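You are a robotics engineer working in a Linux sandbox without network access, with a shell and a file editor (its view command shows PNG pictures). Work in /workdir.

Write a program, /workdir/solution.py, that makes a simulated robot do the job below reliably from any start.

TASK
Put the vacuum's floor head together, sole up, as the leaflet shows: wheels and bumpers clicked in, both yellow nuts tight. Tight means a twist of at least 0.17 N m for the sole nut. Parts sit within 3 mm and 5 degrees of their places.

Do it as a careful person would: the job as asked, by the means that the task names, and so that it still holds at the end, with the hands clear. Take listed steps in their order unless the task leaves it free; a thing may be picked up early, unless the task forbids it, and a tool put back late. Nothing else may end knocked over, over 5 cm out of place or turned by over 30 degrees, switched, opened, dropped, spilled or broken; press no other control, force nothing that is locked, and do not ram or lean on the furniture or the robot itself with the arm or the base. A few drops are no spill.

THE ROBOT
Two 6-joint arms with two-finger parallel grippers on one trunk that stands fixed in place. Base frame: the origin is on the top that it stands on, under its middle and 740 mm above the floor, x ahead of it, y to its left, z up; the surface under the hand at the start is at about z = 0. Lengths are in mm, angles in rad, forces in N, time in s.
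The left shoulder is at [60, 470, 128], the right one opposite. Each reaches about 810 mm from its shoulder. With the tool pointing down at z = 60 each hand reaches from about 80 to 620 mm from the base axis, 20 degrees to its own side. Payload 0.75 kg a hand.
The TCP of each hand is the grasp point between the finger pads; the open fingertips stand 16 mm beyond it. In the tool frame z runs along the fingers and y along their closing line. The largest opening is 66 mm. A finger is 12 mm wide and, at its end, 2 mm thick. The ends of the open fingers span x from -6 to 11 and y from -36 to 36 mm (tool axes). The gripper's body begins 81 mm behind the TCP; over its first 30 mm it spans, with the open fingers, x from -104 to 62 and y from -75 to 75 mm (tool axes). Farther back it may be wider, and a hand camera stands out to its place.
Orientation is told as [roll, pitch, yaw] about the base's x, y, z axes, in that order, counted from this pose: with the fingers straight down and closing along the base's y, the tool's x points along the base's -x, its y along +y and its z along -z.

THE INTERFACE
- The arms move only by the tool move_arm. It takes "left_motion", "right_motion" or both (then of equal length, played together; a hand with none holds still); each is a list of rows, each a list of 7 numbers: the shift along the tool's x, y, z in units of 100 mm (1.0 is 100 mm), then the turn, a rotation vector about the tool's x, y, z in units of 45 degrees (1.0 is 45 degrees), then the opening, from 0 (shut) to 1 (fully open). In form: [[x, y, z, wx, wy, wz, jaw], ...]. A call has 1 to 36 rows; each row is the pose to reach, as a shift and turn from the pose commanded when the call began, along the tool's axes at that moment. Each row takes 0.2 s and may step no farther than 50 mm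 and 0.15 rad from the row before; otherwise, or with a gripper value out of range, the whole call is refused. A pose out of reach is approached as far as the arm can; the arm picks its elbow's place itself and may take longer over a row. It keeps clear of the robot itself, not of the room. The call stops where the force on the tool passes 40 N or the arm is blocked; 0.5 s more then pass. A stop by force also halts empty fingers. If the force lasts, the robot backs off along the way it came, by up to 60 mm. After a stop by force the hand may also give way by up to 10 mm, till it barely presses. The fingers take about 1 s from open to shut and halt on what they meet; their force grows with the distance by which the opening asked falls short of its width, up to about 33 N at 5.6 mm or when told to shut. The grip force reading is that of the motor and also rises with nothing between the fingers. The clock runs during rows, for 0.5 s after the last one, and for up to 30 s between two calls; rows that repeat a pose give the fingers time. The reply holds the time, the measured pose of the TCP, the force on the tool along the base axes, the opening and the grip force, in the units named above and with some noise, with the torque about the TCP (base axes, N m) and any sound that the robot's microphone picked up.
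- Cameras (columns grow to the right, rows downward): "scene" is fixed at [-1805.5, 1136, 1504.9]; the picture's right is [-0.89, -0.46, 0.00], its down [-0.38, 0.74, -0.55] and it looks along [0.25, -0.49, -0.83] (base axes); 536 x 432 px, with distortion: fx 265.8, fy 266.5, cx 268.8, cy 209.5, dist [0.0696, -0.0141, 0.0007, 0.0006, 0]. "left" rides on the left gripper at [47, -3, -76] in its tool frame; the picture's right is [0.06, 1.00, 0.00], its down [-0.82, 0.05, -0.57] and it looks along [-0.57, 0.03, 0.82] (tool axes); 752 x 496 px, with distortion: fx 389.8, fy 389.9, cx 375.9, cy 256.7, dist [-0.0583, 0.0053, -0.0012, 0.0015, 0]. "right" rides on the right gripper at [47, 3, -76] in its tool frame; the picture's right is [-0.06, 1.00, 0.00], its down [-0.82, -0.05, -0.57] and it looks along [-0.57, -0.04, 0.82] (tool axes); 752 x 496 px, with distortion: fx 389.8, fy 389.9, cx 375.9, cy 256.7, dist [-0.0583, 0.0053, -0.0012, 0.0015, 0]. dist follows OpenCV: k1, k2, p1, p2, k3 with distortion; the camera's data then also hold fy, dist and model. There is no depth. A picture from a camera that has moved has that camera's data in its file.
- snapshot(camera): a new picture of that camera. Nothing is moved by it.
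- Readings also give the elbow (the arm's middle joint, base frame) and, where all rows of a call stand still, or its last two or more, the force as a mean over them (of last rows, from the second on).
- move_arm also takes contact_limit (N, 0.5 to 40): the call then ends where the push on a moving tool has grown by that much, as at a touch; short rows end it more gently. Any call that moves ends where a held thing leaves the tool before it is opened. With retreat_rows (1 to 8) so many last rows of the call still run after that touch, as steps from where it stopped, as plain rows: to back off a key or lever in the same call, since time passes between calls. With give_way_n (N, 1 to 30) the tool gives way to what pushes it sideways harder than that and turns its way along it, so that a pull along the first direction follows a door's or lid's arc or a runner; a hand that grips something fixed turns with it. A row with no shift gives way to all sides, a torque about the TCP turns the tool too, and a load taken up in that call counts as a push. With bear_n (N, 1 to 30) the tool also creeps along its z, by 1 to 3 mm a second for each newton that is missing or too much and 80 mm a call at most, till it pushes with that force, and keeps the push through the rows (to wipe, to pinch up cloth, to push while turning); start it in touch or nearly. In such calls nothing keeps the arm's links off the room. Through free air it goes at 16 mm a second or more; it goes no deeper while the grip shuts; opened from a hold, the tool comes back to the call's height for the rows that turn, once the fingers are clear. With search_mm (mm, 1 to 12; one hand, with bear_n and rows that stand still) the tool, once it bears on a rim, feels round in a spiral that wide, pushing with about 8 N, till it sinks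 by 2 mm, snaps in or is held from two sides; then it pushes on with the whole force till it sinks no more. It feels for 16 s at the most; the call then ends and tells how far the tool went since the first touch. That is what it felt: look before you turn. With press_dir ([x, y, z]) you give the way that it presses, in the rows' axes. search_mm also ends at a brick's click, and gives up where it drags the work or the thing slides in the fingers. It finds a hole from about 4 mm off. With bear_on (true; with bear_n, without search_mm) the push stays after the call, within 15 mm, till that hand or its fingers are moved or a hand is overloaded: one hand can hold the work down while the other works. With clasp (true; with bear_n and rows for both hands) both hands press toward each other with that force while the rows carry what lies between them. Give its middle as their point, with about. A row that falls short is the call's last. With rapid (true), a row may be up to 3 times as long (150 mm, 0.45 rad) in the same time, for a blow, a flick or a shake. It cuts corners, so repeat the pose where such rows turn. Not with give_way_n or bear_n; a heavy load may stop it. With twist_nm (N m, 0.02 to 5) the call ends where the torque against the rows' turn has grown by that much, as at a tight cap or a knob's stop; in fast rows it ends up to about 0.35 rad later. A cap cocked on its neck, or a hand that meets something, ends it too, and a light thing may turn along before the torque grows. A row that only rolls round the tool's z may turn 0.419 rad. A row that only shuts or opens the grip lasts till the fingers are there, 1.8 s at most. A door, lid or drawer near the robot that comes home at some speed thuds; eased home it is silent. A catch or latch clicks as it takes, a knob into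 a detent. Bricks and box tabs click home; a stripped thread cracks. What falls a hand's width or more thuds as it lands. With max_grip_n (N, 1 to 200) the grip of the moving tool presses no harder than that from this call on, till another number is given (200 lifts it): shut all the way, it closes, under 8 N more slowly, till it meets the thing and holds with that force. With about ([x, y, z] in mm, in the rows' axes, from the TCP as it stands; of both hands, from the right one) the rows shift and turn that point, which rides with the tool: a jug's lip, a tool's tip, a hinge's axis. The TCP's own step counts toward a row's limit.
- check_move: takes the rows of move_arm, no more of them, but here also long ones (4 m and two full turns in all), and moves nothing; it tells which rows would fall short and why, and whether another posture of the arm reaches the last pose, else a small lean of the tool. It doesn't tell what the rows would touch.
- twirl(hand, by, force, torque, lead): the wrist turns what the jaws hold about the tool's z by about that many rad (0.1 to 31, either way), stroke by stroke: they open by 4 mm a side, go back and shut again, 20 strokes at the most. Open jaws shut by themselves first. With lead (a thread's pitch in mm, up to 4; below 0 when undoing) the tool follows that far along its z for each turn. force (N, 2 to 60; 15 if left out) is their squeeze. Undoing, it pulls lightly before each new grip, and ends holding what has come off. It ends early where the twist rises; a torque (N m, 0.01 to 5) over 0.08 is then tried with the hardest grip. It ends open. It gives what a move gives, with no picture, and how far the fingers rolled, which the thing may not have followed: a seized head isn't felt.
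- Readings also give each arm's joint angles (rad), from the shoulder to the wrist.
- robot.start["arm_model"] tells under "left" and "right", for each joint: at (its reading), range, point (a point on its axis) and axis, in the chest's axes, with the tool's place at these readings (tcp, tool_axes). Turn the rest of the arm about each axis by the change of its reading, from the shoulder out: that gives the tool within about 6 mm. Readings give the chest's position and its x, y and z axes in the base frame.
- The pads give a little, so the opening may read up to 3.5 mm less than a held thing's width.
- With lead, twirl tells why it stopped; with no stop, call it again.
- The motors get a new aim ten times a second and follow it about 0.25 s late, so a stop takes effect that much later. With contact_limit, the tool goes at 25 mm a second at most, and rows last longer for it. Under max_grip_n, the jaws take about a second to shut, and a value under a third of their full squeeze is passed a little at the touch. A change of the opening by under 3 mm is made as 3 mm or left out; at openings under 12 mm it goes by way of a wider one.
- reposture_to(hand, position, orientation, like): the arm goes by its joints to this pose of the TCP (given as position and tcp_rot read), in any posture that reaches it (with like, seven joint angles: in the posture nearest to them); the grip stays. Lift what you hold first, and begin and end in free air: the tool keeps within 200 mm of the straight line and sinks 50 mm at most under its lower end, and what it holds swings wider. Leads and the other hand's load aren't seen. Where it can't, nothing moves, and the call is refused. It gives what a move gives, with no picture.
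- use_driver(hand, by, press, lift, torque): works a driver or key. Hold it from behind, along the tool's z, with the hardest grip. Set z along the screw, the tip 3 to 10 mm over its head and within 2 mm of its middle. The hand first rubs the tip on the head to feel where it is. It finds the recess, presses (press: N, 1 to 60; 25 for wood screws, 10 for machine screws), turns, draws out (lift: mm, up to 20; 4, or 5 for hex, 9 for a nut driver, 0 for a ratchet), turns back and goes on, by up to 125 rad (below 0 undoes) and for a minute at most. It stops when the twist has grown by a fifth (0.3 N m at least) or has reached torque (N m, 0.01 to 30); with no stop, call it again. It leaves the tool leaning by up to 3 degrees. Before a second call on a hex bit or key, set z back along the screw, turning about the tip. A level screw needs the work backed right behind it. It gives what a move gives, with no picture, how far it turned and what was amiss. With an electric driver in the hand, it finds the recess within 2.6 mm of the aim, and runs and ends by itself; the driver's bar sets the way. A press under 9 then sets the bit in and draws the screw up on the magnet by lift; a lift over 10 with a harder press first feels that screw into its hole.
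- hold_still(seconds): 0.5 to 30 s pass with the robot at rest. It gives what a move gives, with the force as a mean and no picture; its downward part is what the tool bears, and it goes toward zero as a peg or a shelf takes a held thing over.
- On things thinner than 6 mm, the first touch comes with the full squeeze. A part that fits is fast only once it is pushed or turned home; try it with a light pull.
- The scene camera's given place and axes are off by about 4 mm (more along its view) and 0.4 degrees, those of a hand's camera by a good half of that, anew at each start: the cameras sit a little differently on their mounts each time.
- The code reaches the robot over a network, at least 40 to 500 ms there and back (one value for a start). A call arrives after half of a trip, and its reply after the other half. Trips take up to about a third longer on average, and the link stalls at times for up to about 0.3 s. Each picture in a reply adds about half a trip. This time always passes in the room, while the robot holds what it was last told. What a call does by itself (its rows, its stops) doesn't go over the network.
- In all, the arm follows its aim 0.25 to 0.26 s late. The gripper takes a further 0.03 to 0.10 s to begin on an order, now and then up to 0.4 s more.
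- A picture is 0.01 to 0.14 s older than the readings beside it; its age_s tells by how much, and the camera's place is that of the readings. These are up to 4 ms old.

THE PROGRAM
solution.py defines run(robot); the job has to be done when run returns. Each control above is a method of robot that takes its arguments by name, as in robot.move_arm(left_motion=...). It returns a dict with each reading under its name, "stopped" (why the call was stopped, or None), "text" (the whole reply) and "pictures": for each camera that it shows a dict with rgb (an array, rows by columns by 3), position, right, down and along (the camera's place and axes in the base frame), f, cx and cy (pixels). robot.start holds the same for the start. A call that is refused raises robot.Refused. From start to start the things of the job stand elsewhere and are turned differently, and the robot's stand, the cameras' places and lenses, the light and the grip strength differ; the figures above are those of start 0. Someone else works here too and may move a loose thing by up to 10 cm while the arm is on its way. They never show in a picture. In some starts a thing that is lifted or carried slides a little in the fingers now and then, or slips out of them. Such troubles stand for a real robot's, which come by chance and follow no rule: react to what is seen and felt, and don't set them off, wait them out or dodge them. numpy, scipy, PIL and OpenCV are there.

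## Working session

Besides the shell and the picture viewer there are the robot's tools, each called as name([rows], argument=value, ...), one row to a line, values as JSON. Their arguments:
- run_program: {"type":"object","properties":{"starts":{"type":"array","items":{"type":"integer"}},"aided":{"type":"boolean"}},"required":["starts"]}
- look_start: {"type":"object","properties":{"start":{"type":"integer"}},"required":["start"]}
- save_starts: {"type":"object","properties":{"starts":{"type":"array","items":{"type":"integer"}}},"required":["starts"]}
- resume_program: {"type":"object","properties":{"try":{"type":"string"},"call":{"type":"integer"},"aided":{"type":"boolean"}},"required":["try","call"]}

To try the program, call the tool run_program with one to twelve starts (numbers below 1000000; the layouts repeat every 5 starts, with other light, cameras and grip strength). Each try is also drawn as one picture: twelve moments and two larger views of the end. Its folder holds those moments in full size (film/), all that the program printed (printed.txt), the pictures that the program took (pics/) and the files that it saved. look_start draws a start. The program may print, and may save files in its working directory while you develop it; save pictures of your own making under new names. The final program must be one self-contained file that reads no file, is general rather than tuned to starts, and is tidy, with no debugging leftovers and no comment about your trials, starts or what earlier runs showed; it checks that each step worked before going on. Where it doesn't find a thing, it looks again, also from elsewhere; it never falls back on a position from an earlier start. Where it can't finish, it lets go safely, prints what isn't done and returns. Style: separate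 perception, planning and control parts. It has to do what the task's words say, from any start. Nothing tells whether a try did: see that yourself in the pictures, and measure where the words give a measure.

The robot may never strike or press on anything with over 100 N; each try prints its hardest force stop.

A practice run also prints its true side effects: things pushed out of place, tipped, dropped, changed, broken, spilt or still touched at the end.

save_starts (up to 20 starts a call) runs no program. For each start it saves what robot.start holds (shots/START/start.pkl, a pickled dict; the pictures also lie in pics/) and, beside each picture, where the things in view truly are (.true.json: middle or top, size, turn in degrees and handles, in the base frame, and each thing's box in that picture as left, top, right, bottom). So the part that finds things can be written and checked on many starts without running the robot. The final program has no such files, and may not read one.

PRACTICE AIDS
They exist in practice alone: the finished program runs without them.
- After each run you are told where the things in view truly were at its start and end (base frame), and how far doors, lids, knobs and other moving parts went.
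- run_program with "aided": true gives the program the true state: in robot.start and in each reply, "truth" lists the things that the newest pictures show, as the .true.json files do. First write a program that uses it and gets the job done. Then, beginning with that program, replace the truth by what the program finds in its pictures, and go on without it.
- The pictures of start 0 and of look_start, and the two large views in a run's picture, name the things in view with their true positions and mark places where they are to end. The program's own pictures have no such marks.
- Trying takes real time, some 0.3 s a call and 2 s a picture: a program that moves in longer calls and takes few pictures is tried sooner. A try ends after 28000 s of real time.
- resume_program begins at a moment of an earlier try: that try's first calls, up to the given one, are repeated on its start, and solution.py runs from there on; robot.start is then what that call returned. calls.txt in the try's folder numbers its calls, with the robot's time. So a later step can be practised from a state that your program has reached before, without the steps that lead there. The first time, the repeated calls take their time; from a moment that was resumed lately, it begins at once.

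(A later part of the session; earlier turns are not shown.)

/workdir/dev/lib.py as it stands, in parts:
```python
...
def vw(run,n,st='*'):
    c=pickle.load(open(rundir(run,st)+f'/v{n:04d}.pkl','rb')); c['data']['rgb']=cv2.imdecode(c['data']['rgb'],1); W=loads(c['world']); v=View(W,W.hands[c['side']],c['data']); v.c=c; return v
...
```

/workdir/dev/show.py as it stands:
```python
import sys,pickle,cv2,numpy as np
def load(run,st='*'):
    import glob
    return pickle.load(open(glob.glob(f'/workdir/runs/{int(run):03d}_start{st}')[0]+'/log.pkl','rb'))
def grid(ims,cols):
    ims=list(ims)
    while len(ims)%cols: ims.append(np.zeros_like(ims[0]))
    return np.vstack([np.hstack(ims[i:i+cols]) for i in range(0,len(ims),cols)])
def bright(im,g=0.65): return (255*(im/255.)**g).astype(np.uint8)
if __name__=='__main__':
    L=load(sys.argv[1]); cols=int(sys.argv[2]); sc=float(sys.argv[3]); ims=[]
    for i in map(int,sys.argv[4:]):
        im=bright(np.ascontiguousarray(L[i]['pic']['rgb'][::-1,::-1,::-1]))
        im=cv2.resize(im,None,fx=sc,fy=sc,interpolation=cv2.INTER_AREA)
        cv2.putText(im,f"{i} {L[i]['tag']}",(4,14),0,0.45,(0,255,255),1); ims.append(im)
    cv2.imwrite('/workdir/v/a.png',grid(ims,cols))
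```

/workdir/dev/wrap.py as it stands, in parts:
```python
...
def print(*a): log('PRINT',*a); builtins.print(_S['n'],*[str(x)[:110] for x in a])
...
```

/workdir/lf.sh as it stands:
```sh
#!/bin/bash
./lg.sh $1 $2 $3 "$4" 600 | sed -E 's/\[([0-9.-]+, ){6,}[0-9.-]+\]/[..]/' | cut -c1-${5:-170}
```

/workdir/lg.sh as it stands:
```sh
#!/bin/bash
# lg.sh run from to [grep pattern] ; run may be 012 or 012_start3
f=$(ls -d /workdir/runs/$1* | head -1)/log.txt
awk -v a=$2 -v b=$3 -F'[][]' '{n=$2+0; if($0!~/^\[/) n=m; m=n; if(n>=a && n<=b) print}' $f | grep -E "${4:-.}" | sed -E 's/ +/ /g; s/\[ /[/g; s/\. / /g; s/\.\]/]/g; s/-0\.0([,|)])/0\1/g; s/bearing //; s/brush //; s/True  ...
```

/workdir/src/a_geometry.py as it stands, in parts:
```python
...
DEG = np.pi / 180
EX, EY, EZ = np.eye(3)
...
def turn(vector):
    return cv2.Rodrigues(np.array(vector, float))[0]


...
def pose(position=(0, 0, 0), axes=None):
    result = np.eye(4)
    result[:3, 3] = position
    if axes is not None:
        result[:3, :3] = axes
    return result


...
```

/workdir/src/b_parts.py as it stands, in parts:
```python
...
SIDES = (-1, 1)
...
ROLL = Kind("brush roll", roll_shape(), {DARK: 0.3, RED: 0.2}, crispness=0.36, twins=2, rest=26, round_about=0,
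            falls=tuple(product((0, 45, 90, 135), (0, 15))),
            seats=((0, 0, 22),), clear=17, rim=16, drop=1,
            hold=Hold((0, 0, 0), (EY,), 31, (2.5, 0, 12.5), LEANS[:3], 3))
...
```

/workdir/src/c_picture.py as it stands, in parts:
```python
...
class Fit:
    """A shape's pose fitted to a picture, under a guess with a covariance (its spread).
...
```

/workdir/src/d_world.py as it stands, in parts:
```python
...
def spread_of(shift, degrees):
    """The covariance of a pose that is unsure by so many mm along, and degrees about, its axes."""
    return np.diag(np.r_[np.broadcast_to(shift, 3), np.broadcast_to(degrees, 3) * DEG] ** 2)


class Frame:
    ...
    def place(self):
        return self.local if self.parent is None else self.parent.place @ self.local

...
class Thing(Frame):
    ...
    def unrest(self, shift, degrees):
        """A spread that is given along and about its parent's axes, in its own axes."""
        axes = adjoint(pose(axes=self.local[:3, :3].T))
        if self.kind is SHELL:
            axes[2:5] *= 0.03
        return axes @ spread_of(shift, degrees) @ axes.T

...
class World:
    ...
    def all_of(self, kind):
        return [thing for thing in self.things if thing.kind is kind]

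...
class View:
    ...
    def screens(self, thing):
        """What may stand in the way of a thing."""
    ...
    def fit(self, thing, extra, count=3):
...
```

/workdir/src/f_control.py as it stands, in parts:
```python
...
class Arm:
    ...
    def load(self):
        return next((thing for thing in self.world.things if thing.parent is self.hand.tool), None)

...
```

run_program(starts=[23,24,25,26,27,28,29,30,31,32], aided=true)

```text
start 23: the program ran to its end; ended at 1566 s after 931 calls; force stops 0; side effects: none; picture: runs/027_start23/film.png
truly, at the start (base frame, mm): floor head shell middle [206.0, 28.0, 18.0], turned -103.0 degrees; brush roll middle [127.0, 235.0, 26.0], turned -1.0 degrees; sole plate middle [157.0, -241.0, 19.0], turned -7.0 degrees; floor head leaflet middle [447.0, 3.0, 133.0], turned -87.0 degrees; yellow tea towel middle [454.0, 401.0, 28.0], its own corners [[438.0, 371.0, 1.0], [396.0, 317.0, 8.0], [480.0, 339.0, 1.0], [473.0, 569.0, 1.0]], 21% lying open; sole plate tray middle [155.0, -260.0, 11.0], turned -97.0 degrees; orange t-shirt middle [424.0, -354.0, 35.0], its own corners (two of the hem, then the upper outer ends) [[322.0, -374.0, 2.0], [415.0, -390.0, 2.0], [498.0, -423.0, 3.0], [388.0, -259.0, 1.0]], the middle of its top edge [527.0, -322.0, 9.0], 23% lying open; brush roll tray middle [129.0, 280.0, 15.0], turned -91.0 degrees
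truly, at the end (base frame, mm): floor head shell middle [189.0, 24.0, 18.0], turned -107.0 degrees; bearing block middle [123.0, -69.0, 19.0], turned 73.0 degrees; bearing block middle [187.0, 136.0, 19.0], turned -107.0 degrees; brush roll middle [156.0, 35.0, 22.0], turned -107.0 degrees; sole plate middle [177.0, 28.0, 31.0], turned -107.0 degrees; rear wheel middle [249.0, 119.0, 25.0], turned -107.0 degrees; sole nut middle [233.0, 65.0, 32.0], turned 6.0 degrees; rubber bumper middle [88.0, -55.0, 20.0], turned -107.0 degrees; sole nut middle [202.0, -35.0, 32.0], turned 20.0 degrees; rubber bumper middle [149.0, 146.0, 20.0], turned -107.0 degrees; sole plate tray middle [155.0, -260.0, 11.0], turned -97.0 degrees; brush roll tray middle [127.0, 280.0, 15.0], turned -91.0 degrees; orange t-shirt middle [424.0, -354.0, 35.0], its own corners (two of the hem, then the upper outer ends) [[322.0, -374.0, 2.0], [415.0, -390.0, 2.0], [498.0, -423.0, 3.0], [388.0, -259.0, 1.0]], the middle of its top edge [527.0, -322.0, 9.0], 23% lying open; yellow tea towel middle [454.0, 401.0, 28.0], its own corners [[438.0, 371.0, 1.0], [396.0, 317.0, 8.0], [480.0, 339.0, 1.0], [473.0, 569.0, 1.0]], 21% lying open; floor head leaflet middle [447.0, 3.0, 133.0], turned -87.0 degrees
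55 Trying again, as DROP bearing block 0.00.
140 Trying again, as DROP brush roll 0.00.
185 Trying again, as DROP wheel 0.00.
302 Trying again, as DROP bumper 0.00.
434 Trying again, as DROP sole plate 0.00.
491 Trying again, as DROP nut 0.00.
706 The nut took a twist of 0.24 N m.
910 The nut took a twist of 0.31 N m.
931 The floor head is put together.

start 24: the program ran to its end; ended at 1546 s after 896 calls; force stops 0; side effects: none; picture: runs/027_start24/film.png
truly, at the start (base frame, mm): floor head shell middle [205.0, 9.0, 18.0], turned -81.0 degrees; brush roll middle [146.0, 236.0, 26.0], turned 5.0 degrees; sole plate middle [124.0, -244.0, 19.0], turned 3.0 degrees; floor head leaflet middle [440.0, 55.0, 133.0], turned -86.0 degrees; yellow tea towel middle [454.0, 401.0, 28.0], its own corners [[438.0, 371.0, 1.0], [396.0, 317.0, 8.0], [480.0, 339.0, 1.0], [473.0, 569.0, 1.0]], 21% lying open; brush roll tray middle [142.0, 281.0, 15.0], turned -85.0 degrees; sole plate tray middle [125.0, -263.0, 11.0], turned -87.0 degrees; orange t-shirt middle [424.0, -354.0, 35.0], its own corners (two of the hem, then the upper outer ends) [[322.0, -374.0, 2.0], [415.0, -390.0, 2.0], [498.0, -423.0, 3.0], [388.0, -259.0, 1.0]], the middle of its top edge [527.0, -322.0, 9.0], 23% lying open
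truly, at the end (base frame, mm): floor head shell middle [185.0, 4.0, 18.0], turned -87.0 degrees; bearing block middle [155.0, -105.0, 19.0], turned 93.0 degrees; bearing block middle [144.0, 109.0, 19.0], turned -87.0 degrees; brush roll middle [150.0, 1.0, 22.0], turned -87.0 degrees; sole plate middle [173.0, 4.0, 31.0], turned -88.0 degrees; rear wheel middle [209.0, 114.0, 25.0], turned -87.0 degrees; rear wheel middle [220.0, -104.0, 25.0], turned 93.0 degrees; sole nut middle [212.0, 57.0, 32.0], turned 24.0 degrees; rubber bumper middle [117.0, -105.0, 20.0], turned -88.0 degrees; sole nut middle [217.0, -47.0, 32.0], turned 2.0 degrees; rubber bumper middle [106.0, 105.0, 20.0], turned -88.0 degrees; brush roll tray middle [142.0, 282.0, 15.0], turned -85.0 degrees; sole plate tray middle [125.0, -263.0, 11.0], turned -88.0 degrees; orange t-shirt middle [424.0, -354.0, 35.0], its own corners (two of the hem, then the upper outer ends) [[322.0, -374.0, 2.0], [415.0, -390.0, 2.0], [498.0, -423.0, 3.0], [388.0, -259.0, 1.0]], the middle of its top edge [527.0, -322.0, 9.0], 23% lying open; yellow tea towel middle [454.0, 401.0, 28.0], its own corners [[438.0, 371.0, 1.0], [396.0, 317.0, 8.0], [480.0, 339.0, 1.0], [473.0, 569.0, 1.0]], 21% lying open; floor head leaflet middle [440.0, 55.0, 133.0], turned -86.0 degrees
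56 Trying again, as DROP bearing block 0.46.
161 Trying again, as DROP brush roll 0.00.
209 Trying again, as DROP wheel 0.00.
317 Trying again, as DROP bumper 0.29.
439 Trying again, as DROP sole plate 0.33.
492 Trying again, as DROP nut 0.00.
697 The nut took a twist of 0.24 N m.
876 The nut took a twist of 0.27 N m.
896 The floor head is put together.

start 25: the program ran to its end; ended at 2054 s after 1053 calls; force stops 0; side effects: none; picture: runs/027_start25/film.png
truly, at the start (base frame, mm): floor head shell middle [162.0, -5.0, 18.0], turned -88.0 degrees; brush roll middle [141.0, 234.0, 26.0], turned 3.0 degrees; sole plate middle [164.0, -252.0, 19.0], turned 0.0 degrees; floor head leaflet middle [464.0, 52.0, 133.0], turned -85.0 degrees; yellow tea towel middle [454.0, 400.0, 28.0], its own corners [[438.0, 371.0, 1.0], [396.0, 317.0, 8.0], [480.0, 339.0, 1.0], [473.0, 569.0, 1.0]], 21% lying open; brush roll tray middle [139.0, 278.0, 15.0], turned -87.0 degrees; sole plate tray middle [164.0, -271.0, 11.0], turned -90.0 degrees; orange t-shirt middle [424.0, -354.0, 35.0], its own corners (two of the hem, then the upper outer ends) [[322.0, -375.0, 2.0], [415.0, -391.0, 2.0], [498.0, -423.0, 3.0], [387.0, -259.0, 1.0]], the middle of its top edge [527.0, -322.0, 9.0], 23% lying open
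truly, at the end (base frame, mm): floor head shell middle [151.0, -7.0, 18.0], turned -94.0 degrees; bearing block middle [107.0, -111.0, 19.0], turned 86.0 degrees; bearing block middle [123.0, 102.0, 19.0], turned -94.0 degrees; brush roll middle [115.0, -6.0, 22.0], turned -94.0 degrees; sole plate middle [138.0, -5.0, 31.0], turned -95.0 degrees; rear wheel middle [188.0, 100.0, 25.0], turned -94.0 degrees; rear wheel middle [172.0, -118.0, 25.0], turned 86.0 degrees; sole nut middle [184.0, 43.0, 32.0], turned 14.0 degrees; rubber bumper middle [69.0, -106.0, 20.0], turned -95.0 degrees; sole nut middle [176.0, -61.0, 32.0], turned -5.0 degrees; rubber bumper middle [85.0, 104.0, 20.0], turned -94.0 degrees; sole plate tray middle [164.0, -271.0, 11.0], turned -90.0 degrees; brush roll tray middle [138.0, 279.0, 15.0], turned -87.0 degrees; orange t-shirt middle [424.0, -354.0, 35.0], its own corners (two of the hem, then the upper outer ends) [[322.0, -375.0, 2.0], [415.0, -391.0, 2.0], [498.0, -423.0, 3.0], [387.0, -259.0, 1.0]], the middle of its top edge [527.0, -322.0, 9.0], 23% lying open; yellow tea towel middle [454.0, 400.0, 28.0], its own corners [[438.0, 371.0, 1.0], [396.0, 317.0, 8.0], [480.0, 339.0, 1.0], [473.0, 569.0, 1.0]], 21% lying open; floor head leaflet middle [464.0, 52.0, 133.0], turned -85.0 degrees
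57 Trying again, as DROP bearing block 0.50.
157 Trying again, as DROP brush roll 0.00.
173 Trying again, as the brush roll has been moved.
233 Trying again, as DROP wheel 0.00.
351 Trying again, as DROP bumper 0.54.
367 Trying again, as the bumper has been moved.
496 Trying again, as DROP sole plate 0.00.
549 Trying again, as DROP nut 0.27.
793 The nut took a twist of 0.25 N m.
1033 The nut took a twist of 0.23 N m.
1053 The floor head is put together.

start 26: the program ran to its end; ended at 1730 s after 1028 calls; force stops 0; side effects: none; picture: runs/027_start26/film.png
truly, at the start (base frame, mm): floor head shell middle [171.0, 28.0, 18.0], turned -96.0 degrees; brush roll middle [142.0, 233.0, 26.0], turned 1.0 degrees; sole plate middle [137.0, -230.0, 19.0], turned 7.0 degrees; rubber bumper middle [250.0, 315.0, 16.0], turned -89.0 degrees; floor head leaflet middle [447.0, 14.0, 133.0], turned -94.0 degrees; sole plate tray middle [139.0, -248.0, 11.0], turned -83.0 degrees; yellow tea towel middle [454.0, 400.0, 28.0], its own corners [[438.0, 371.0, 1.0], [396.0, 317.0, 8.0], [480.0, 339.0, 1.0], [473.0, 569.0, 1.0]], 21% lying open; brush roll tray middle [140.0, 278.0, 15.0], turned -89.0 degrees; orange t-shirt middle [424.0, -354.0, 35.0], its own corners (two of the hem, then the upper outer ends) [[322.0, -375.0, 2.0], [415.0, -391.0, 2.0], [498.0, -423.0, 3.0], [387.0, -259.0, 1.0]], the middle of its top edge [527.0, -322.0, 9.0], 23% lying open
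truly, at the end (base frame, mm): floor head shell middle [154.0, 27.0, 18.0], turned -101.0 degrees; bearing block middle [99.0, -71.0, 19.0], turned 79.0 degrees; bearing block middle [140.0, 139.0, 19.0], turned 79.0 degrees; brush roll middle [119.0, 34.0, 22.0], turned -101.0 degrees; sole plate middle [142.0, 30.0, 31.0], turned -101.0 degrees; rear wheel middle [204.0, 129.0, 25.0], turned -101.0 degrees; rear wheel middle [163.0, -86.0, 25.0], turned 80.0 degrees; sole nut middle [193.0, 73.0, 32.0], turned 107.0 degrees; rubber bumper middle [63.0, -62.0, 20.0], turned -100.0 degrees; sole nut middle [174.0, -29.0, 32.0], turned 51.0 degrees; rubber bumper middle [102.0, 144.0, 20.0], turned -100.0 degrees; brush roll tray middle [138.0, 278.0, 15.0], turned -88.0 degrees; sole plate tray middle [144.0, -246.0, 11.0], turned -83.0 degrees; orange t-shirt middle [424.0, -354.0, 35.0], its own corners (two of the hem, then the upper outer ends) [[322.0, -375.0, 2.0], [415.0, -391.0, 2.0], [498.0, -423.0, 3.0], [387.0, -259.0, 1.0]], the middle of its top edge [527.0, -322.0, 9.0], 23% lying open; yellow tea towel middle [454.0, 400.0, 28.0], its own corners [[438.0, 371.0, 1.0], [396.0, 317.0, 8.0], [480.0, 339.0, 1.0], [473.0, 569.0, 1.0]], 21% lying open; floor head leaflet middle [447.0, 14.0, 133.0], turned -94.0 degrees
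57 Trying again, as DROP bearing block 0.32.
192 Trying again, as DROP brush roll 0.00.
239 Trying again, as DROP wheel 0.00.
358 Trying again, as DROP bumper 0.55.
369 Trying again, as the bumper has been moved.
494 Trying again, as DROP sole plate 0.00.
555 Trying again, as DROP nut 0.53.
808 The nut took a twist of 0.27 N m.
1008 The nut took a twist of 0.29 N m.
1028 Not in place or not fast: wheel.

start 27: the program ran to its end; ended at 1569 s after 905 calls; force stops 0; side effects: none; picture: runs/027_start27/film.png
truly, at the start (base frame, mm): floor head shell middle [167.0, 7.0, 18.0], turned -97.0 degrees; brush roll middle [134.0, 233.0, 26.0], turned 2.0 degrees; sole plate middle [170.0, -249.0, 19.0], turned -3.0 degrees; rubber bumper middle [242.0, 316.0, 16.0], turned -88.0 degrees; floor head leaflet middle [470.0, 63.0, 133.0], turned -90.0 degrees; yellow tea towel middle [454.0, 400.0, 28.0], its own corners [[438.0, 371.0, 1.0], [396.0, 317.0, 8.0], [480.0, 339.0, 1.0], [473.0, 569.0, 1.0]], 21% lying open; sole plate tray middle [169.0, -267.0, 11.0], turned -93.0 degrees; brush roll tray middle [133.0, 278.0, 15.0], turned -88.0 degrees; orange t-shirt middle [424.0, -354.0, 35.0], its own corners (two of the hem, then the upper outer ends) [[322.0, -375.0, 2.0], [415.0, -391.0, 2.0], [498.0, -423.0, 3.0], [387.0, -259.0, 1.0]], the middle of its top edge [527.0, -322.0, 9.0], 23% lying open
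truly, at the end (base frame, mm): floor head shell middle [148.0, 8.0, 18.0], turned -101.0 degrees; bearing block middle [93.0, -90.0, 19.0], turned 79.0 degrees; bearing block middle [135.0, 119.0, 19.0], turned -101.0 degrees; brush roll middle [114.0, 16.0, 22.0], turned -101.0 degrees; sole plate middle [136.0, 11.0, 31.0], turned -101.0 degrees; rear wheel middle [199.0, 109.0, 25.0], turned -101.0 degrees; rear wheel middle [156.0, -105.0, 25.0], turned 79.0 degrees; sole nut middle [167.0, -49.0, 32.0], turned 19.0 degrees; rubber bumper middle [56.0, -81.0, 20.0], turned -101.0 degrees; sole nut middle [187.0, 53.0, 32.0], turned 39.0 degrees; rubber bumper middle [97.0, 125.0, 20.0], turned -100.0 degrees; sole plate tray middle [169.0, -268.0, 11.0], turned -93.0 degrees; brush roll tray middle [132.0, 279.0, 15.0], turned -88.0 degrees; orange t-shirt middle [424.0, -354.0, 35.0], its own corners (two of the hem, then the upper outer ends) [[322.0, -375.0, 2.0], [415.0, -391.0, 2.0], [498.0, -423.0, 3.0], [387.0, -259.0, 1.0]], the middle of its top edge [527.0, -322.0, 9.0], 23% lying open; yellow tea towel middle [454.0, 400.0, 28.0], its own corners [[438.0, 371.0, 1.0], [396.0, 317.0, 8.0], [480.0, 339.0, 1.0], [473.0, 569.0, 1.0]], 21% lying open; floor head leaflet middle [470.0, 63.0, 133.0], turned -90.0 degrees
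56 Trying again, as DROP bearing block 0.00.
140 Trying again, as DROP brush roll 0.00.
184 Trying again, as DROP wheel 0.00.
290 Trying again, as DROP bumper 0.37.
407 Trying again, as DROP sole plate 0.00.
456 Trying again, as DROP nut 0.00.
675 The nut took a twist of 0.22 N m.
885 The nut took a twist of 0.23 N m.
905 The floor head is put together.

start 28: the program ran to its end; ended at 2451 s after 1056 calls; force stops 0; side effects: none; picture: runs/027_start28/film.png
truly, at the start (base frame, mm): floor head shell middle [206.0, 28.0, 18.0], turned -103.0 degrees; brush roll middle [127.0, 235.0, 26.0], turned -1.0 degrees; sole plate middle [157.0, -241.0, 19.0], turned -7.0 degrees; rubber bumper middle [239.0, 312.0, 16.0], turned -91.0 degrees; floor head leaflet middle [447.0, 3.0, 133.0], turned -87.0 degrees; yellow tea towel middle [454.0, 401.0, 28.0], its own corners [[438.0, 371.0, 1.0], [396.0, 317.0, 8.0], [480.0, 339.0, 1.0], [473.0, 569.0, 1.0]], 21% lying open; brush roll tray middle [129.0, 280.0, 15.0], turned -91.0 degrees; sole plate tray middle [155.0, -260.0, 11.0], turned -97.0 degrees; orange t-shirt middle [424.0, -354.0, 35.0], its own corners (two of the hem, then the upper outer ends) [[322.0, -374.0, 2.0], [415.0, -390.0, 2.0], [498.0, -423.0, 3.0], [388.0, -259.0, 1.0]], the middle of its top edge [527.0, -322.0, 9.0], 23% lying open
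truly, at the end (base frame, mm): floor head shell middle [191.0, 22.0, 18.0], turned -109.0 degrees; bearing block middle [122.0, -68.0, 19.0], turned 71.0 degrees; bearing block middle [193.0, 135.0, 19.0], turned -109.0 degrees; brush roll middle [158.0, 34.0, 22.0], turned 71.0 degrees; sole plate middle [180.0, 26.0, 31.0], turned -109.0 degrees; rear wheel middle [255.0, 115.0, 25.0], turned -109.0 degrees; sole nut middle [236.0, 62.0, 32.0], turned 4.0 degrees; rubber bumper middle [87.0, -53.0, 20.0], turned -110.0 degrees; sole nut middle [202.0, -37.0, 32.0], turned 23.0 degrees; rubber bumper middle [157.0, 146.0, 20.0], turned -110.0 degrees; sole plate tray middle [155.0, -260.0, 11.0], turned -98.0 degrees; brush roll tray middle [128.0, 280.0, 15.0], turned -91.0 degrees; orange t-shirt middle [424.0, -354.0, 35.0], its own corners (two of the hem, then the upper outer ends) [[322.0, -374.0, 2.0], [415.0, -390.0, 2.0], [498.0, -423.0, 3.0], [388.0, -259.0, 1.0]], the middle of its top edge [527.0, -322.0, 9.0], 23% lying open; yellow tea towel middle [454.0, 401.0, 28.0], its own corners [[438.0, 371.0, 1.0], [396.0, 317.0, 8.0], [480.0, 339.0, 1.0], [473.0, 569.0, 1.0]], 21% lying open; floor head leaflet middle [447.0, 3.0, 133.0], turned -87.0 degrees
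54 Trying again, as DROP bearing block 0.00.
131 Trying again, as DROP brush roll 0.48.
158 Trying again, as the brush roll is no longer where it was.
170 Trying again, as the brush roll is no longer where it was.
222 Trying again, as DROP wheel 0.41.
321 Trying again, as DROP bumper 0.00.
469 Trying again, as DROP sole plate 0.29.
538 Trying again, as DROP nut 0.54.
823 The nut took a twist of 0.25 N m.
1036 The nut took a twist of 0.28 N m.
1056 The floor head is put together.

start 29: the program ran to its end; ended at 578 s after 261 calls; force stops 1, the hardest at 40 N; side effects: none; picture: runs/027_start29/film.png
truly, at the start (base frame, mm): floor head shell middle [205.0, 9.0, 18.0], turned -81.0 degrees; brush roll middle [146.0, 236.0, 26.0], turned 5.0 degrees; sole plate middle [124.0, -244.0, 19.0], turned 3.0 degrees; rubber bumper middle [249.0, 325.0, 16.0], turned -85.0 degrees; floor head leaflet middle [440.0, 55.0, 133.0], turned -86.0 degrees; yellow tea towel middle [454.0, 400.0, 28.0], its own corners [[438.0, 371.0, 1.0], [396.0, 317.0, 8.0], [480.0, 339.0, 1.0], [473.0, 569.0, 1.0]], 21% lying open; brush roll tray middle [142.0, 281.0, 15.0], turned -85.0 degrees; orange t-shirt middle [424.0, -354.0, 35.0], its own corners (two of the hem, then the upper outer ends) [[322.0, -375.0, 2.0], [415.0, -391.0, 2.0], [498.0, -423.0, 3.0], [387.0, -259.0, 1.0]], the middle of its top edge [527.0, -322.0, 9.0], 23% lying open; sole plate tray middle [124.0, -263.0, 11.0], turned -87.0 degrees
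truly, at the end (base frame, mm): floor head shell middle [205.0, 9.0, 18.0], turned -81.0 degrees; bearing block middle [187.0, -103.0, 19.0], turned 99.0 degrees; bearing block middle [153.0, 108.0, 19.0], turned -81.0 degrees; brush roll middle [163.0, 106.0, 49.0], turned 5.0 degrees; sole plate middle [124.0, -244.0, 19.0], turned 3.0 degrees; sole nut middle [187.0, -328.0, 11.0], turned 93.0 degrees; rubber bumper middle [249.0, 325.0, 16.0], turned -85.0 degrees; brush roll tray middle [142.0, 281.0, 15.0], turned -85.0 degrees; sole plate tray middle [124.0, -263.0, 11.0], turned -87.0 degrees; orange t-shirt middle [424.0, -354.0, 35.0], its own corners (two of the hem, then the upper outer ends) [[322.0, -375.0, 2.0], [415.0, -391.0, 2.0], [498.0, -423.0, 3.0], [387.0, -259.0, 1.0]], the middle of its top edge [527.0, -322.0, 9.0], 23% lying open; yellow tea towel middle [454.0, 400.0, 28.0], its own corners [[438.0, 371.0, 1.0], [396.0, 317.0, 8.0], [480.0, 339.0, 1.0], [473.0, 569.0, 1.0]], 21% lying open; floor head leaflet middle [440.0, 55.0, 133.0], turned -86.0 degrees
55 Trying again, as DROP bearing block 0.00.
161 Trying again, as DROP brush roll 0.56.
167 Trying again, as neither hand gets there.
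178 Trying again, as the brush roll has been moved.
228 Trying again, as the left arm: out of reach.
229 Trying again, as the left arm: out of reach.
230 Trying again, as the left arm: out of reach.
231 Trying again, as the left arm: stopped in row 2 (left hand): the force on the tool passed its limit at 40 N (t
232 Trying again, as the left arm: out of reach.
233 Trying again, as the left arm: out of reach.
234 Trying again, as the left arm: out of reach.
235 Trying again, as the left arm: out of reach.
236 Trying again, as the left arm: out of reach.
237 Trying again, as the left arm: out of reach.
238 Trying again, as the left arm: out of reach.
261 Not in place or not fast: brush roll, wheel, wheel, bumper, bumper, sole plate, nut, nut.

start 30: the program ran to its end; ended at 1730 s after 1036 calls; force stops 0; side effects: none; picture: runs/027_start30/film.png
truly, at the start (base frame, mm): floor head shell middle [162.0, -5.0, 18.0], turned -88.0 degrees; brush roll middle [141.0, 234.0, 26.0], turned 3.0 degrees; sole plate middle [164.0, -252.0, 19.0], turned 0.0 degrees; rubber bumper middle [247.0, 318.0, 16.0], turned -87.0 degrees; floor head leaflet middle [464.0, 52.0, 133.0], turned -85.0 degrees; yellow tea towel middle [454.0, 400.0, 28.0], its own corners [[438.0, 371.0, 1.0], [396.0, 317.0, 8.0], [480.0, 339.0, 1.0], [473.0, 569.0, 1.0]], 21% lying open; brush roll tray middle [139.0, 278.0, 15.0], turned -87.0 degrees; sole plate tray middle [164.0, -271.0, 11.0], turned -90.0 degrees; orange t-shirt middle [424.0, -354.0, 35.0], its own corners (two of the hem, then the upper outer ends) [[322.0, -375.0, 2.0], [415.0, -391.0, 2.0], [498.0, -423.0, 3.0], [387.0, -259.0, 1.0]], the middle of its top edge [527.0, -322.0, 9.0], 23%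 lying open
truly, at the end (base frame, mm): floor head shell middle [140.0, -9.0, 18.0], turned -89.0 degrees; bearing block middle [107.0, -117.0, 19.0], turned 90.0 degrees; bearing block middle [102.0, 97.0, 19.0], turned -89.0 degrees; brush roll middle [105.0, -10.0, 22.0], turned -89.0 degrees; sole plate middle [127.0, -9.0, 31.0], turned -89.0 degrees; rear wheel middle [168.0, 100.0, 25.0], turned -89.0 degrees; rear wheel middle [172.0, -118.0, 25.0], turned 91.0 degrees; sole nut middle [169.0, 43.0, 32.0], turned 24.0 degrees; rubber bumper middle [69.0, -116.0, 20.0], turned -90.0 degrees; sole nut middle [171.0, -61.0, 32.0], turned 37.0 degrees; rubber bumper middle [65.0, 94.0, 20.0], turned -88.0 degrees; sole plate tray middle [163.0, -265.0, 11.0], turned -89.0 degrees; brush roll tray middle [138.0, 279.0, 15.0], turned -87.0 degrees; orange t-shirt middle [424.0, -354.0, 35.0], its own corners (two of the hem, then the upper outer ends) [[322.0, -375.0, 2.0], [415.0, -391.0, 2.0], [498.0, -423.0, 3.0], [387.0, -259.0, 1.0]], the middle of its top edge [527.0, -322.0, 9.0], 23% lying open; yellow tea towel middle [454.0, 400.0, 28.0], its own corners [[438.0, 371.0, 1.0], [396.0, 317.0, 8.0], [480.0, 339.0, 1.0], [473.0, 569.0, 1.0]], 21% lying open; floor head leaflet middle [464.0, 52.0, 133.0], turned -85.0 degrees
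56 Trying again, as DROP bearing block 0.44.
170 Trying again, as DROP brush roll 0.00.
186 Trying again, as the brush roll has been moved.
238 Trying again, as DROP wheel 0.00.
352 Trying again, as DROP bumper 0.00.
368 Trying again, as the bumper has been moved.
513 Trying again, as the right arm: stopped in row 8 (right hand): the held thing left the tool; the commanded pos
534 Trying again, as DROP sole plate 0.00.
582 Trying again, as DROP nut 0.00.
815 The nut took a twist of 0.28 N m.
1016 The nut took a twist of 0.28 N m.
1036 The floor head is put together.

start 31: the program ran to its end; ended at 1802 s after 923 calls; force stops 0; side effects: none; picture: runs/027_start31/film.png
truly, at the start (base frame, mm): floor head shell middle [171.0, 28.0, 18.0], turned -96.0 degrees; brush roll middle [141.0, 233.0, 26.0], turned 1.0 degrees; sole plate middle [137.0, -230.0, 19.0], turned 7.0 degrees; rubber bumper middle [249.0, 315.0, 16.0], turned -89.0 degrees; floor head leaflet middle [447.0, 14.0, 133.0], turned -94.0 degrees; brush roll tray middle [140.0, 278.0, 15.0], turned -89.0 degrees; sole plate tray middle [139.0, -248.0, 11.0], turned -83.0 degrees; yellow tea towel middle [454.0, 401.0, 28.0], its own corners [[438.0, 371.0, 1.0], [396.0, 317.0, 8.0], [480.0, 339.0, 1.0], [473.0, 569.0, 1.0]], 21% lying open; orange t-shirt middle [424.0, -354.0, 35.0], its own corners (two of the hem, then the upper outer ends) [[322.0, -374.0, 2.0], [415.0, -390.0, 2.0], [498.0, -423.0, 3.0], [388.0, -259.0, 1.0]], the middle of its top edge [527.0, -322.0, 9.0], 23% lying open
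truly, at the end (base frame, mm): floor head shell middle [156.0, 30.0, 18.0], turned -99.0 degrees; bearing block middle [105.0, -71.0, 19.0], turned 81.0 degrees; bearing block middle [138.0, 140.0, 19.0], turned -99.0 degrees; brush roll middle [121.0, 36.0, 22.0], turned -99.0 degrees; sole plate middle [144.0, 33.0, 31.0], turned -99.0 degrees; rear wheel middle [202.0, 133.0, 25.0], turned -99.0 degrees; rear wheel middle [169.0, -82.0, 25.0], turned 81.0 degrees; sole nut middle [193.0, 77.0, 32.0], turned -24.0 degrees; rubber bumper middle [68.0, -63.0, 20.0], turned -99.0 degrees; sole nut middle [178.0, -26.0, 32.0], turned 34.0 degrees; rubber bumper middle [100.0, 145.0, 20.0], turned -98.0 degrees; brush roll tray middle [139.0, 278.0, 15.0], turned -89.0 degrees; sole plate tray middle [139.0, -248.0, 11.0], turned -83.0 degrees; orange t-shirt middle [424.0, -354.0, 35.0], its own corners (two of the hem, then the upper outer ends) [[322.0, -374.0, 2.0], [415.0, -390.0, 2.0], [498.0, -423.0, 3.0], [388.0, -259.0, 1.0]], the middle of its top edge [527.0, -322.0, 9.0], 23% lying open; yellow tea towel middle [454.0, 401.0, 28.0], its own corners [[438.0, 371.0, 1.0], [396.0, 317.0, 8.0], [480.0, 339.0, 1.0], [473.0, 569.0, 1.0]], 21% lying open; floor head leaflet middle [447.0, 14.0, 133.0], turned -94.0 degrees
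55 Trying again, as DROP bearing block 0.00.
133 Trying again, as DROP brush roll 0.00.
183 Trying again, as DROP wheel 0.00.
291 Trying again, as DROP bumper 0.53.
400 Trying again, as DROP sole plate 0.00.
451 Trying again, as DROP nut 0.00.
647 The nut took a twist of 0.27 N m.
903 The nut took a twist of 0.26 N m.
923 The floor head is put together.

start 32: the program ran to its end; ended at 1570 s after 919 calls; force stops 0; side effects: none; picture: runs/027_start32/film.png
truly, at the start (base frame, mm): floor head shell middle [167.0, 7.0, 18.0], turned -97.0 degrees; brush roll middle [134.0, 233.0, 26.0], turned 2.0 degrees; sole plate middle [170.0, -249.0, 19.0], turned -3.0 degrees; rubber bumper middle [242.0, 316.0, 16.0], turned -88.0 degrees; floor head leaflet middle [470.0, 63.0, 133.0], turned -90.0 degrees; yellow tea towel middle [454.0, 400.0, 28.0], its own corners [[438.0, 371.0, 1.0], [396.0, 317.0, 8.0], [480.0, 339.0, 1.0], [473.0, 569.0, 1.0]], 21% lying open; brush roll tray middle [133.0, 278.0, 15.0], turned -88.0 degrees; sole plate tray middle [169.0, -267.0, 11.0], turned -93.0 degrees; orange t-shirt middle [424.0, -354.0, 35.0], its own corners (two of the hem, then the upper outer ends) [[322.0, -375.0, 2.0], [415.0, -391.0, 2.0], [498.0, -423.0, 3.0], [387.0, -259.0, 1.0]], the middle of its top edge [527.0, -322.0, 9.0], 23% lying open
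truly, at the end (base frame, mm): floor head shell middle [149.0, 9.0, 18.0], turned -103.0 degrees; bearing block middle [91.0, -87.0, 19.0], turned 77.0 degrees; bearing block middle [139.0, 121.0, 19.0], turned -103.0 degrees; brush roll middle [115.0, 18.0, 22.0], turned -103.0 degrees; sole plate middle [137.0, 12.0, 31.0], turned -103.0 degrees; rear wheel middle [203.0, 108.0, 25.0], turned -103.0 degrees; rear wheel middle [153.0, -104.0, 25.0], turned 77.0 degrees; sole nut middle [166.0, -49.0, 32.0], turned 32.0 degrees; rubber bumper middle [54.0, -77.0, 20.0], turned -104.0 degrees; sole nut middle [190.0, 53.0, 32.0], turned 42.0 degrees; rubber bumper middle [102.0, 128.0, 20.0], turned -104.0 degrees; sole plate tray middle [169.0, -267.0, 11.0], turned -93.0 degrees; brush roll tray middle [130.0, 279.0, 15.0], turned -89.0 degrees; orange t-shirt middle [424.0, -354.0, 35.0], its own corners (two of the hem, then the upper outer ends) [[322.0, -375.0, 2.0], [415.0, -391.0, 2.0], [498.0, -423.0, 3.0], [387.0, -259.0, 1.0]], the middle of its top edge [527.0, -322.0, 9.0], 23% lying open; yellow tea towel middle [454.0, 400.0, 28.0], its own corners [[438.0, 371.0, 1.0], [396.0, 317.0, 8.0], [480.0, 339.0, 1.0], [473.0, 569.0, 1.0]], 21% lying open; floor head leaflet middle [470.0, 63.0, 133.0], turned -90.0 degrees
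56 Trying again, as DROP bearing block 0.29.
197 Trying again, as DROP brush roll 0.32.
242 Trying again, as DROP wheel 0.00.
354 Trying again, as DROP bumper 0.00.
471 Trying again, as DROP sole plate 0.00.
522 Trying again, as DROP nut 0.00.
720 The nut took a twist of 0.28 N m.
899 The nut took a twist of 0.28 N m.
919 The floor head is put together.
```

```bash
cd /workdir && cp -r src src_027; ./lf.sh 027_start29 165 226 "discover.*'|choose|track brush|PRINT" 150 | head -24; ./lf.sh 027_start29 226 233 . 420; echo; ./lf.sh 027_start26 1005 1030 'track (wheel|shell)|RESULT'; ./lf.sh 027_start26 0 1005 'RESULT'; echo; ./lf.sh 027_start30 486 513 'track sole|choose|move' 130 | tail -22
```

```text
[167] discover roll [..] ['(60.4,99.5,47.5|115.4,0.6,-175.4)'] 167.7s
[167] PRINT Trying again, as neither hand gets there.
[173] discover roll [..] ['(154.3,103.7,41.1|-5.5,9.0,1.4)'] 95.0s
[175] choose left 0.17 (0.7,0.0,12.7|180.0,8.0,180.0) (0.0,0.0,22.0|0.0,0.0,0.0) seat
[178] track roll [..] (104.6,102.4,48.6|156.6,0.0,-175.5) d [-50.3 0.04 -0.15 -6.67 166.15 42.42]
[178] PRINT Trying again, as the roll has been moved.
[181] track roll [0.95, 0.94] (104.8,102.3,48.8|156.4,0.3,-175.4) d [-0.22 0.04 -0.27 -0.26 -0.26 -0.17]
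[183] choose left 0.07 (-2.5,0.0,12.5|180.0,0.0,0.0) (0.0,0.0,22.0|0.0,0.0,180.0) seat
[186] track roll [0.91, 0.91] (104.8,102.4,49.0|156.3,0.2,-175.4) d [0.06 0.3 -0.33 -0.07 0.07 0.37]
[189] track roll [0.81, 0.82] (104.8,102.4,48.9|156.3,0.2,-175.4) d [-0.05 0 0.46 -0 -0.16 -0.09]
[194] track roll [0.78, 0.79, 0.81] (3.0,0.1,13.3|-23.5,-0.3,-0.1) d [-0.15 -0.55 0.36 0.19 -0.1 -0.12]
[196] track roll [0.61, 0.87, 0.89] (7.2,0.1,13.3|-26.8,-3.1,0.0) d [4.19 0 -0.06 -3.24 -2.59 -1.04]
[201] track roll [0.48, 0.98] (11.3,0.1,14.2|-30.2,-12.9,0.3) d [4.21 -0.35 0.61 -3.39 -8.72 -4.47]
[204] track roll [0.73, 1.02] (11.7,0.2,13.9|-30.4,-15.7,0.6) d [0.27 0.28 -0.29 -0.14 -2.59 -1.14]
[212] track roll [0.45, 0.93] (7.0,0.1,14.0|-27.6,-26.6,0.3) d [-4.43 -0.72 1.15 2.7 -9.43 -5.53]
[215] track roll [0.55, 1.02] (6.8,0.1,14.2|-27.7,-30.5,0.2) d [-0.06 -0.11 0.28 -0.16 -3.38 -1.87]
[226] track roll [0.3, 0.9] (6.4,0.2,14.8|-27.6,-41.5,0.0) d [-0.12 -0.28 0.66 -0.02 -9.71 -5.25]
[226] track shell [1.16, 1.17] (162.2,4.7,0|0,0,-81.3) d [0.49 0.06 -0.19 -0.04 -0.08 -0.12]
[226] track roll [0.3, 0.9] (6.4,0.2,14.8|-27.6,-41.5,0.0) d [-0.12 -0.28 0.66 -0.02 -9.71 -5.25]
[227] move l 6 t=497 [168.3 -10.8 47.3] F [6 -20 1] Tz -0.02 gap 29.4 33.3 
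[228] move l 8 t=499 [167.8 -6.7 37.7] F [3 -11 -2] Tz 0.19 gap 29.4 33.1 left hand out of reach, approached as far as the arm can: row 4 (row 4: joint 5 at its end (1 is at the shoulder); short by 5.0 mm and 0.07 rad)
[228] PRINT Trying again, as the left arm: out of reach.
[229] move l 12 t=500 [167.3 -1.7 39.4] F [1 -5 -1] Tz 0.17 gap 29.4 33.0 left hand out of reach, approached as far as the arm can: row 3 (row 3: joint 5 at its end (1 is at the shoulder); short by 8.0 mm and 0.0 rad)
[229] PRINT Trying again, as the left arm: out of reach.
[230] move l 11 t=501 [166.8 3.5 41 ] F [2 -6 2] Tz 0.12 gap 29.4 33.0 left hand out of reach, approached as far as the arm can: row 3 (row 3: joint 5 at its end (1 is at the shoulder); short by 8.0 mm and 0.0 rad)
[230] PRINT Trying again, as the left arm: out of reach.
[231] move l 11 t=502 [167 3.5 41 ] F [6 -28 6] Tz -0.02 gap 29.4 33.1 left hand out of reach, approached as far as the arm can: row 2 (row 2: joint 5 at its end (1 is at the shoulder); short by 5.0 mm and 0.0 rad) | stops so far: 1, the hardest at 40 N | stopped in row 2 (left hand): the force on the tool passed its limit at 40 N (the readings are from after the stop); the commanded pose is now the measured one
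[231] PRINT Trying again, as the left arm: stopped in row 2 (left hand): the force on the tool passed its limit at 40 N (the readings are from after the stop); the commanded pose is now the measured one.
[232] move l 11 t=504 [167.7 1.9 44.6] F [-5 18 -6] Tz 0.02 gap 29.4 32.8 left hand out of reach, approached as far as the arm can: row 4 (row 4: joint 5 at its end (1 is at the shoulder); short by 8.0 mm and 0.0 rad) | stops so far: 1, the hardest at 40 N
[232] PRINT Trying again, as the left arm: out of reach.
[233] move l 11 t=505 [168 5.7 41.9] F [6 -22 2] Tz -0.01 gap 29.4 32.6 left hand out of reach, approached as far as the arm can: row 3 (row 3: joint 5 at its end (1 is at the shoulder); short by 8.0 mm and 0.0 rad) | stops so far: 1, the hardest at 40 N
[233] PRINT Trying again, as the left arm: out of reach.

[1005] track shell [..] (117.9,33.4,-0.1|-0.1,-0.1,-101.0) d [-0.34 -0.64 0.28 -0.12 -0.02 0.5 ]
[1016] track shell [1.1, 1.11] (117.6,33.5,-0.1|-0.1,-0.1,-100.9) d [-0.1 -0.68 -0.13 -0.15 0.17 0.12]
[1016] RESULT nut [0 0 0.4] 0.2
[1021] track shell [0.92, 0.91] (117.7,33.4,-0.1|-0.1,-0.1,-100.8) d [0.26 0.47 0.02 0.06 -0.03 0.12]
[1021] track wheel False [0.0, 0.43] (-106.1,64.2,24.8|0.3,-0.4,178.6) d [0 0 0 0 0 0]
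[1021] track wheel [0.49, 0.54] (109.0,65.0,24.8|-0.3,0.1,0.4) d [0.03 -0.01 0.15 0 0.01 0.01]
[1026] track shell [0.93, 0.94] (117.6,33.5,-0.1|-0.1,-0.1,-100.8) d [0.9 0.2 -0.22 0.06 -0.18 0.14]
[1026] track wheel [1.08, 1.09] (109.0,65.0,24.9|-0.3,0.1,0.4) d [0.08 -0.03 0.21 0.02 0.01 0.01]
[143] RESULT block [0 -0.5 0 ] 0.7
[178] RESULT block [0.1 0.3 -0.3] 0.2
[226] RESULT roll [-0.1 -0.4 -0.4] 0.2
[297] RESULT wheel [0.1 -0.1 -0.5] 0.4
[344] RESULT wheel [-0.1 -0.2 -0.4] 0.5
[427] RESULT bumper [0.3 -0.2 -0.1] 1.0
[480] RESULT bumper [-0.5 0.1 -0.2] 0.6
[536] RESULT sole plate [1.1 0.5 -0.3] 1.1
[816] RESULT nut [0 -0.1 0.7] 0.1

[486] move r 9 t=881 [90.2 -110.8 80.7] F [-1 0 -3] Tz -0.02 gap 55.8 0.0 
[487] move r 2 t=882 [90.2 -110.7 80.8] F [-0 -2 -4] Tz -0.04 gap 65.9 0.1 
[489] choose right 0.0 (-3.0,1.8,40.5|180.0,0.0,-30.0) (105.0,-37.8,8.0|0.0,0.0,0.0) seat
[491] move r 18 t=888 [87.6 -108.8 73.6] F [-1 1 -2] Tz -0.02 gap 65.9 0.0 
[493] move r 2 t=890 [87.8 -109.1 73.8] F [0 -2 -3] Tz 0.05 gap 0.0 23.9 
[494] move r 7 t=892 [87.5 -109.3 56.6] F [1 4 -1] Tz 0.0 gap 0.0 24.0 
[495] move r 6 t=894 [87.7 -109 52.8] F [1 3 4] Tz -0.06 gap 0.0 23.9 
[496] move r 7 t=896 [87.5 -110.5 51.7] F [1 9 13] Tz 0.07 gap 0.0 23.9 heard: snap
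[497] move r 7 t=898 [88 -110.4 52 ] F [0 -5 -4] Tz -0.03 gap 0.0 24.2 
[498] move r 8 t=900 [87.9 -111 76 ] F [0 4 -0] Tz 0.01 gap 0.0 23.6 
[499] move r 2 t=902 [87.5 -110.8 76.1] F [0 4 -1] Tz 0.02 gap 65.9 0.1 
[502] choose right 0.13 (15.5,27.2,15.0|180.0,0.0,0.0) (0.0,0.0,34.0|0.0,0.0,0.0) seat
[504] move r 27 t=909 [173.8 -245.7 74.5] F [-1 0 0] Tz 0.03 gap 65.9 0.0 
[505] track sole plate [1.17, 1.2] (161.7,-274.9,21.4|0.7,0.2,-0.1) d [1.02 -0.36 0.22 0 -0.03 -0.16]
[506] move r 7 t=911 [174.2 -245.9 61.5] F [0 3 -3] Tz -0.02 gap 28.1 0.0 
[507] move r 8 t=913 [174.6 -245.1 39.8] F [-2 2 -2] Tz 0.03 gap 28.1 0.2 
[508] track sole plate [1.19, 1.2] (161.8,-274.9,21.5|0.6,0.2,-0.1) d [0.2 -0.12 0.05 0.04 0.05 -0.08]
[509] move r 4 t=915 [174 -247.2 39.6] F [1 1 0] Tz -0.01 gap 28.1 0.1 
[510] move r 4 t=916 [175.1 -245.9 39.7] F [4 3 0] Tz 0.05 gap 28.1 0.0 
[511] move r 4 t=918 [174.9 -246.3 39.6] F [-0 -1 -3] Tz 0.02 gap 28.1 0.0 
[512] move r 2 t=919 [174.7 -246.2 39.7] F [-0 0 -1] Tz 0.03 gap 16.0 32.8 
[513] move r 9 t=922 [174.9 -245.3 70.2] F [-1 0 1] Tz 0.02 gap 0.0 25.5 stopped in row 8 (right hand): the held thing left the to
```

```bash
cd /workdir && ./lf.sh 027_start25 156 176 "discover.*'|track brush" 150;  ./lf.sh 027_start30 169 188 "discover.*'|track brush" 150; ./lf.sh 027_start30 350 370 "DROP|discover.*'|track bumper" 150; cat > /tmp/t5.py <<'EOF'
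exec(open('/workdir/dev/lib.py').read())
print(np.array(pickle.load(open(glob.glob('/workdir/shots/*/start.pkl')[0],'rb'))['arm_model']['left']['range'])/DEG)
for run,st,n in [(26,28,147),(27,29,181),(27,29,186),(27,29,189),(27,29,194)]:
    v=vw(run,n,st); t,=v.world.all_of(ROLL); f=v.fit(t,t.unrest(1,1),1); sc=v.screens(t); t0=time.time(); R=[]
    for s in SIDES:
        for k in range(-20,21):
            g=f.place@pose(4.02*k*EX,turn(EX*s*k*3.66*DEG)); e=Fit(v.picture,ROLL.shape,g,spread_of(2,2),g,sc); R.append((round(e.merit/.36,2),s,k))
    print(run,st,n,round(f.merit,2),[(float(a),b,c) for a,b,c in sorted(R)[::-1][:5]],round(time.time()-t0,1),t.place[0,3].round(),[x['centre'] for x in v.c['truth'] if x['name']=='brush roll'])
EOF
python3 /tmp/t5.py
```

```text
[168] discover roll [..] ['(87.4,230.9,25.2|150.6,-0.4,-177.4)'] 145.6s
[173] track roll [..] (139.3,233.7,25.6|0.0,0.3,2.8) d [-51.97 0.72 -0.41 0.38 174.12 45.64]
[181] discover roll [..] ['(87.7,231.4,24.9|150.3,-0.3,-177.8)'] 156.2s
[186] track roll [..] (139.8,234.1,25.6|0.1,0.3,2.4) d [-52.28 1.07 -0.44 -0.26 -173.99 -45.96]
[350] DROP bumper 0 (247.0,319.9,33.3|0.2,-0.1,92.5)
[352] PRINT Trying again, as DROP bumper 0.00.
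[363] discover bumper [..] ['(246.3,319.7,3.4|0.4,-0.6,92.8)'] 1.9s
[368] track bumper [..] (202.8,292.0,3.9|-0.2,-0.1,92.5) d [-25.55 44.85 0.42 -0.66 0.52 -0.22]
[[-175.  175.]
 [-104.   70.]
 [   0.    0.]
 [   2.  178.]
 [-175.  175.]
 [-105.  126.]
 [-175.  175.]]
26 28 147 0.51 [(0.51, -1, 2), (0.5, 1, 0), (0.5, -1, 4), (0.5, -1, 3), (0.5, -1, 0)] 2.4 45.0 [[128.0, 148.0, 39.0]]
27 29 181 0.95 [(1.44, -1, 10), (1.43, -1, 11), (1.41, -1, 12), (1.41, -1, 9), (1.4, -1, 13)] 2.5 105.0 [[159.0, 105.0, 49.0]]
27 29 186 0.92 [(1.47, -1, 10), (1.46, -1, 11), (1.44, -1, 12), (1.44, -1, 9), (1.41, -1, 13)] 2.6 105.0 [[159.0, 105.0, 49.0]]
27 29 189 0.82 [(1.4, -1, 10), (1.38, -1, 11), (1.36, -1, 12), (1.36, -1, 9), (1.34, -1, 13)] 2.6 105.0 [[159.0, 105.0, 49.0]]
27 29 194 0.79 [(1.4, -1, 10), (1.38, -1, 11), (1.37, -1, 12), (1.36, -1, 13), (1.35, -1, 9)] 2.6 163.0 [[178.0, -44.0, 50.0]]
```

```bash
cd /workdir && cat > /tmp/t6.py <<'EOF'
import glob,pickle,numpy as np
for d in sorted(glob.glob('runs/02[34567]_*')):
    fs=sorted(glob.glob(d+'/v*.pkl')); out={}
    for f in fs[-6:]:
        T=pickle.load(open(f,'rb'))['truth'] or []
        sh=[t for t in T if 'shell' in t['name']]
        for t in T:
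            k=t['name'].split()[-1]
            if sh and k in('bumper','roll','wheel','block'): out[k[:2]+('L' if t['centre'][1]>sh[0]['centre'][1]-40 else 'R')]=int(round((t['yaw']-sh[0]['yaw'])/180)%2)
    print(d[5:].replace('start',''),' '.join(k+str(v) for k,v in sorted(out.items())),end=' | ')
T=pickle.load(open(sorted(glob.glob('runs/026_start29/v*.pkl'))[-1],'rb'))['truth']; print([t for t in T if 'bumper' in t['name']])
for n in (326,329,345,361,409):
    try: print(n,[t for t in pickle.load(open(f'runs/026_start29/v{n:04d}.pkl','rb'))['truth'] if 'bumper' in t['name']])
    except Exception as e: pass
EOF
python3 /tmp/t6.py
```

```text
023_1 blL0 buL0 buR0 roL0 whL0 whR1 | 023_3 blL0 buL0 buR0 roL0 whL0 whR1 | 024_4 blR1 buL0 buR0 roL0 whL0 whR1 | 024_5 blL0 blR1 buR0 roL0 whL0 whR1 | 024_6 blL0 blR1 buL0 buR0 roL0 whL0 whR1 | 024_7 blL0 buR0 roL0 whL0 whR1 | 024_8 buR1 roL1 whL0 | 024_9 blR1 buL0 buR0 roL0 whL0 whR1 | 025_10 blL0 blR1 buL0 buR0 roL0 whL0 whR1 | 025_11 blL0 blR1 buL0 buR0 roL0 whL0 whR1 | 025_12 blL0 blR1 buL0 buR0 roL0 whL0 whR1 | 025_13 blL0 blR1 buL0 buR0 roL0 whL0 whR1 | 025_14 blL0 blR1 buL0 buR0 roL0 whL0 whR1 | 025_15 blL0 blR1 buL0 buR0 roL0 whL0 whR1 | 025_16 blL0 blR1 buL0 buR0 roL0 whL0 whR1 | 025_17 blL0 blR1 buL0 buR0 roL0 whL0 whR1 | 025_18 blL0 blR1 buL0 buR0 roL0 whL0 whR1 | 025_19 blL0 blR1 buL0 buR0 roL0 whL0 whR1 | 025_20 blL0 blR1 buL0 buR0 roL0 whL0 whR1 | 025_8 blL0 blR1 buL0 buR0 roL0 whL0 whR1 | 026_21 blL0 blR1 buL0 buR0 roL0 whL0 whR0 | 026_22 blL0 blR1 buL0 buR0 roL0 whL0 whR0 | 026_23 blR1 buL0 buR0 roL0 whL0 whR1 | 026_24 blL0 buR0 roL0 | 026_25 blL0 blR1 buL0 buR0 roL0 whL0 whR1 | 026_26 blL0 buR1 roL1 whL0 | 026_27 blL0 buL0 buR1 roL1 | 026_28 blR1 buL0 buR1 roL1 | 026_29 blL0 blR1 buL1 roL0 whL0 whR1 | 026_30 blL0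 buL0 roL1 whL0 | 026_31 buL0 buR1 roL1 whL0 | 026_32 blL0 buR1 roL1 whL0 | 027_23 blL0 blR1 buL0 buR0 roL0 whL0 whR1 | 027_24 blL0 blR1 buL0 buR0 roL0 whL0 whR1 | 027_25 blL0 blR1 buL0 buR0 roL0 whL0 whR1 | 027_26 blL1 blR1 buL0 buR0 roL0 whL0 whR1 | 027_27 blL0 blR1 buL0 buR0 roL0 whL0 whR1 | 027_28 blL0 blR1 buL0 buR0 roL1 whL0 whR0 | 027_29 blL0 blR1 buL0 roL0 roR0 | 027_30 blL0 blR1 buL0 buR0 roL0 whL0 whR1 | 027_31 blL0 blR1 buL0 buR0 roL0 whL0 whR1 | 027_32 blL0 blR1 buL0 buR0 roL0 whL0 whR1 | [{'name': 'rubber bumper', 'centre': [115.0, 110.0, 20.0], 'size': [48.0, 14.0, 24.0], 'yaw': 98.0, 'tilt': 180, 'foot_top_z': [8.0, 32.0]}]
326 [{'name': 'rubber bumper', 'centre': [248.0, 326.0, 16.0], 'size': [48.0, 14.0, 24.0], 'yaw': -85.0, 'tilt': 0, 'foot_top_z': [4.0, 28.0]}]
345 [{'name': 'rubber bumper', 'centre': [184.0, 248.0, 11.0], 'size': [48.0, 14.0, 24.0], 'yaw': -81.0, 'tilt': 90, 'foot_top_z': [4.0, 18.0]}]
361 [{'name': 'rubber bumper', 'centre': [316.0, -81.0, 12.0], 'size': [48.0, 14.0, 24.0], 'yaw': -122.0, 'tilt': 180, 'foot_top_z': [0.0, 24.0]}]
409 [{'name': 'rubber bumper', 'centre': [114.0, 103.0, 20.0], 'size': [48.0, 14.0, 24.0], 'yaw': 99.0, 'tilt': 180, 'foot_top_z': [8.0, 32.0]}]
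```

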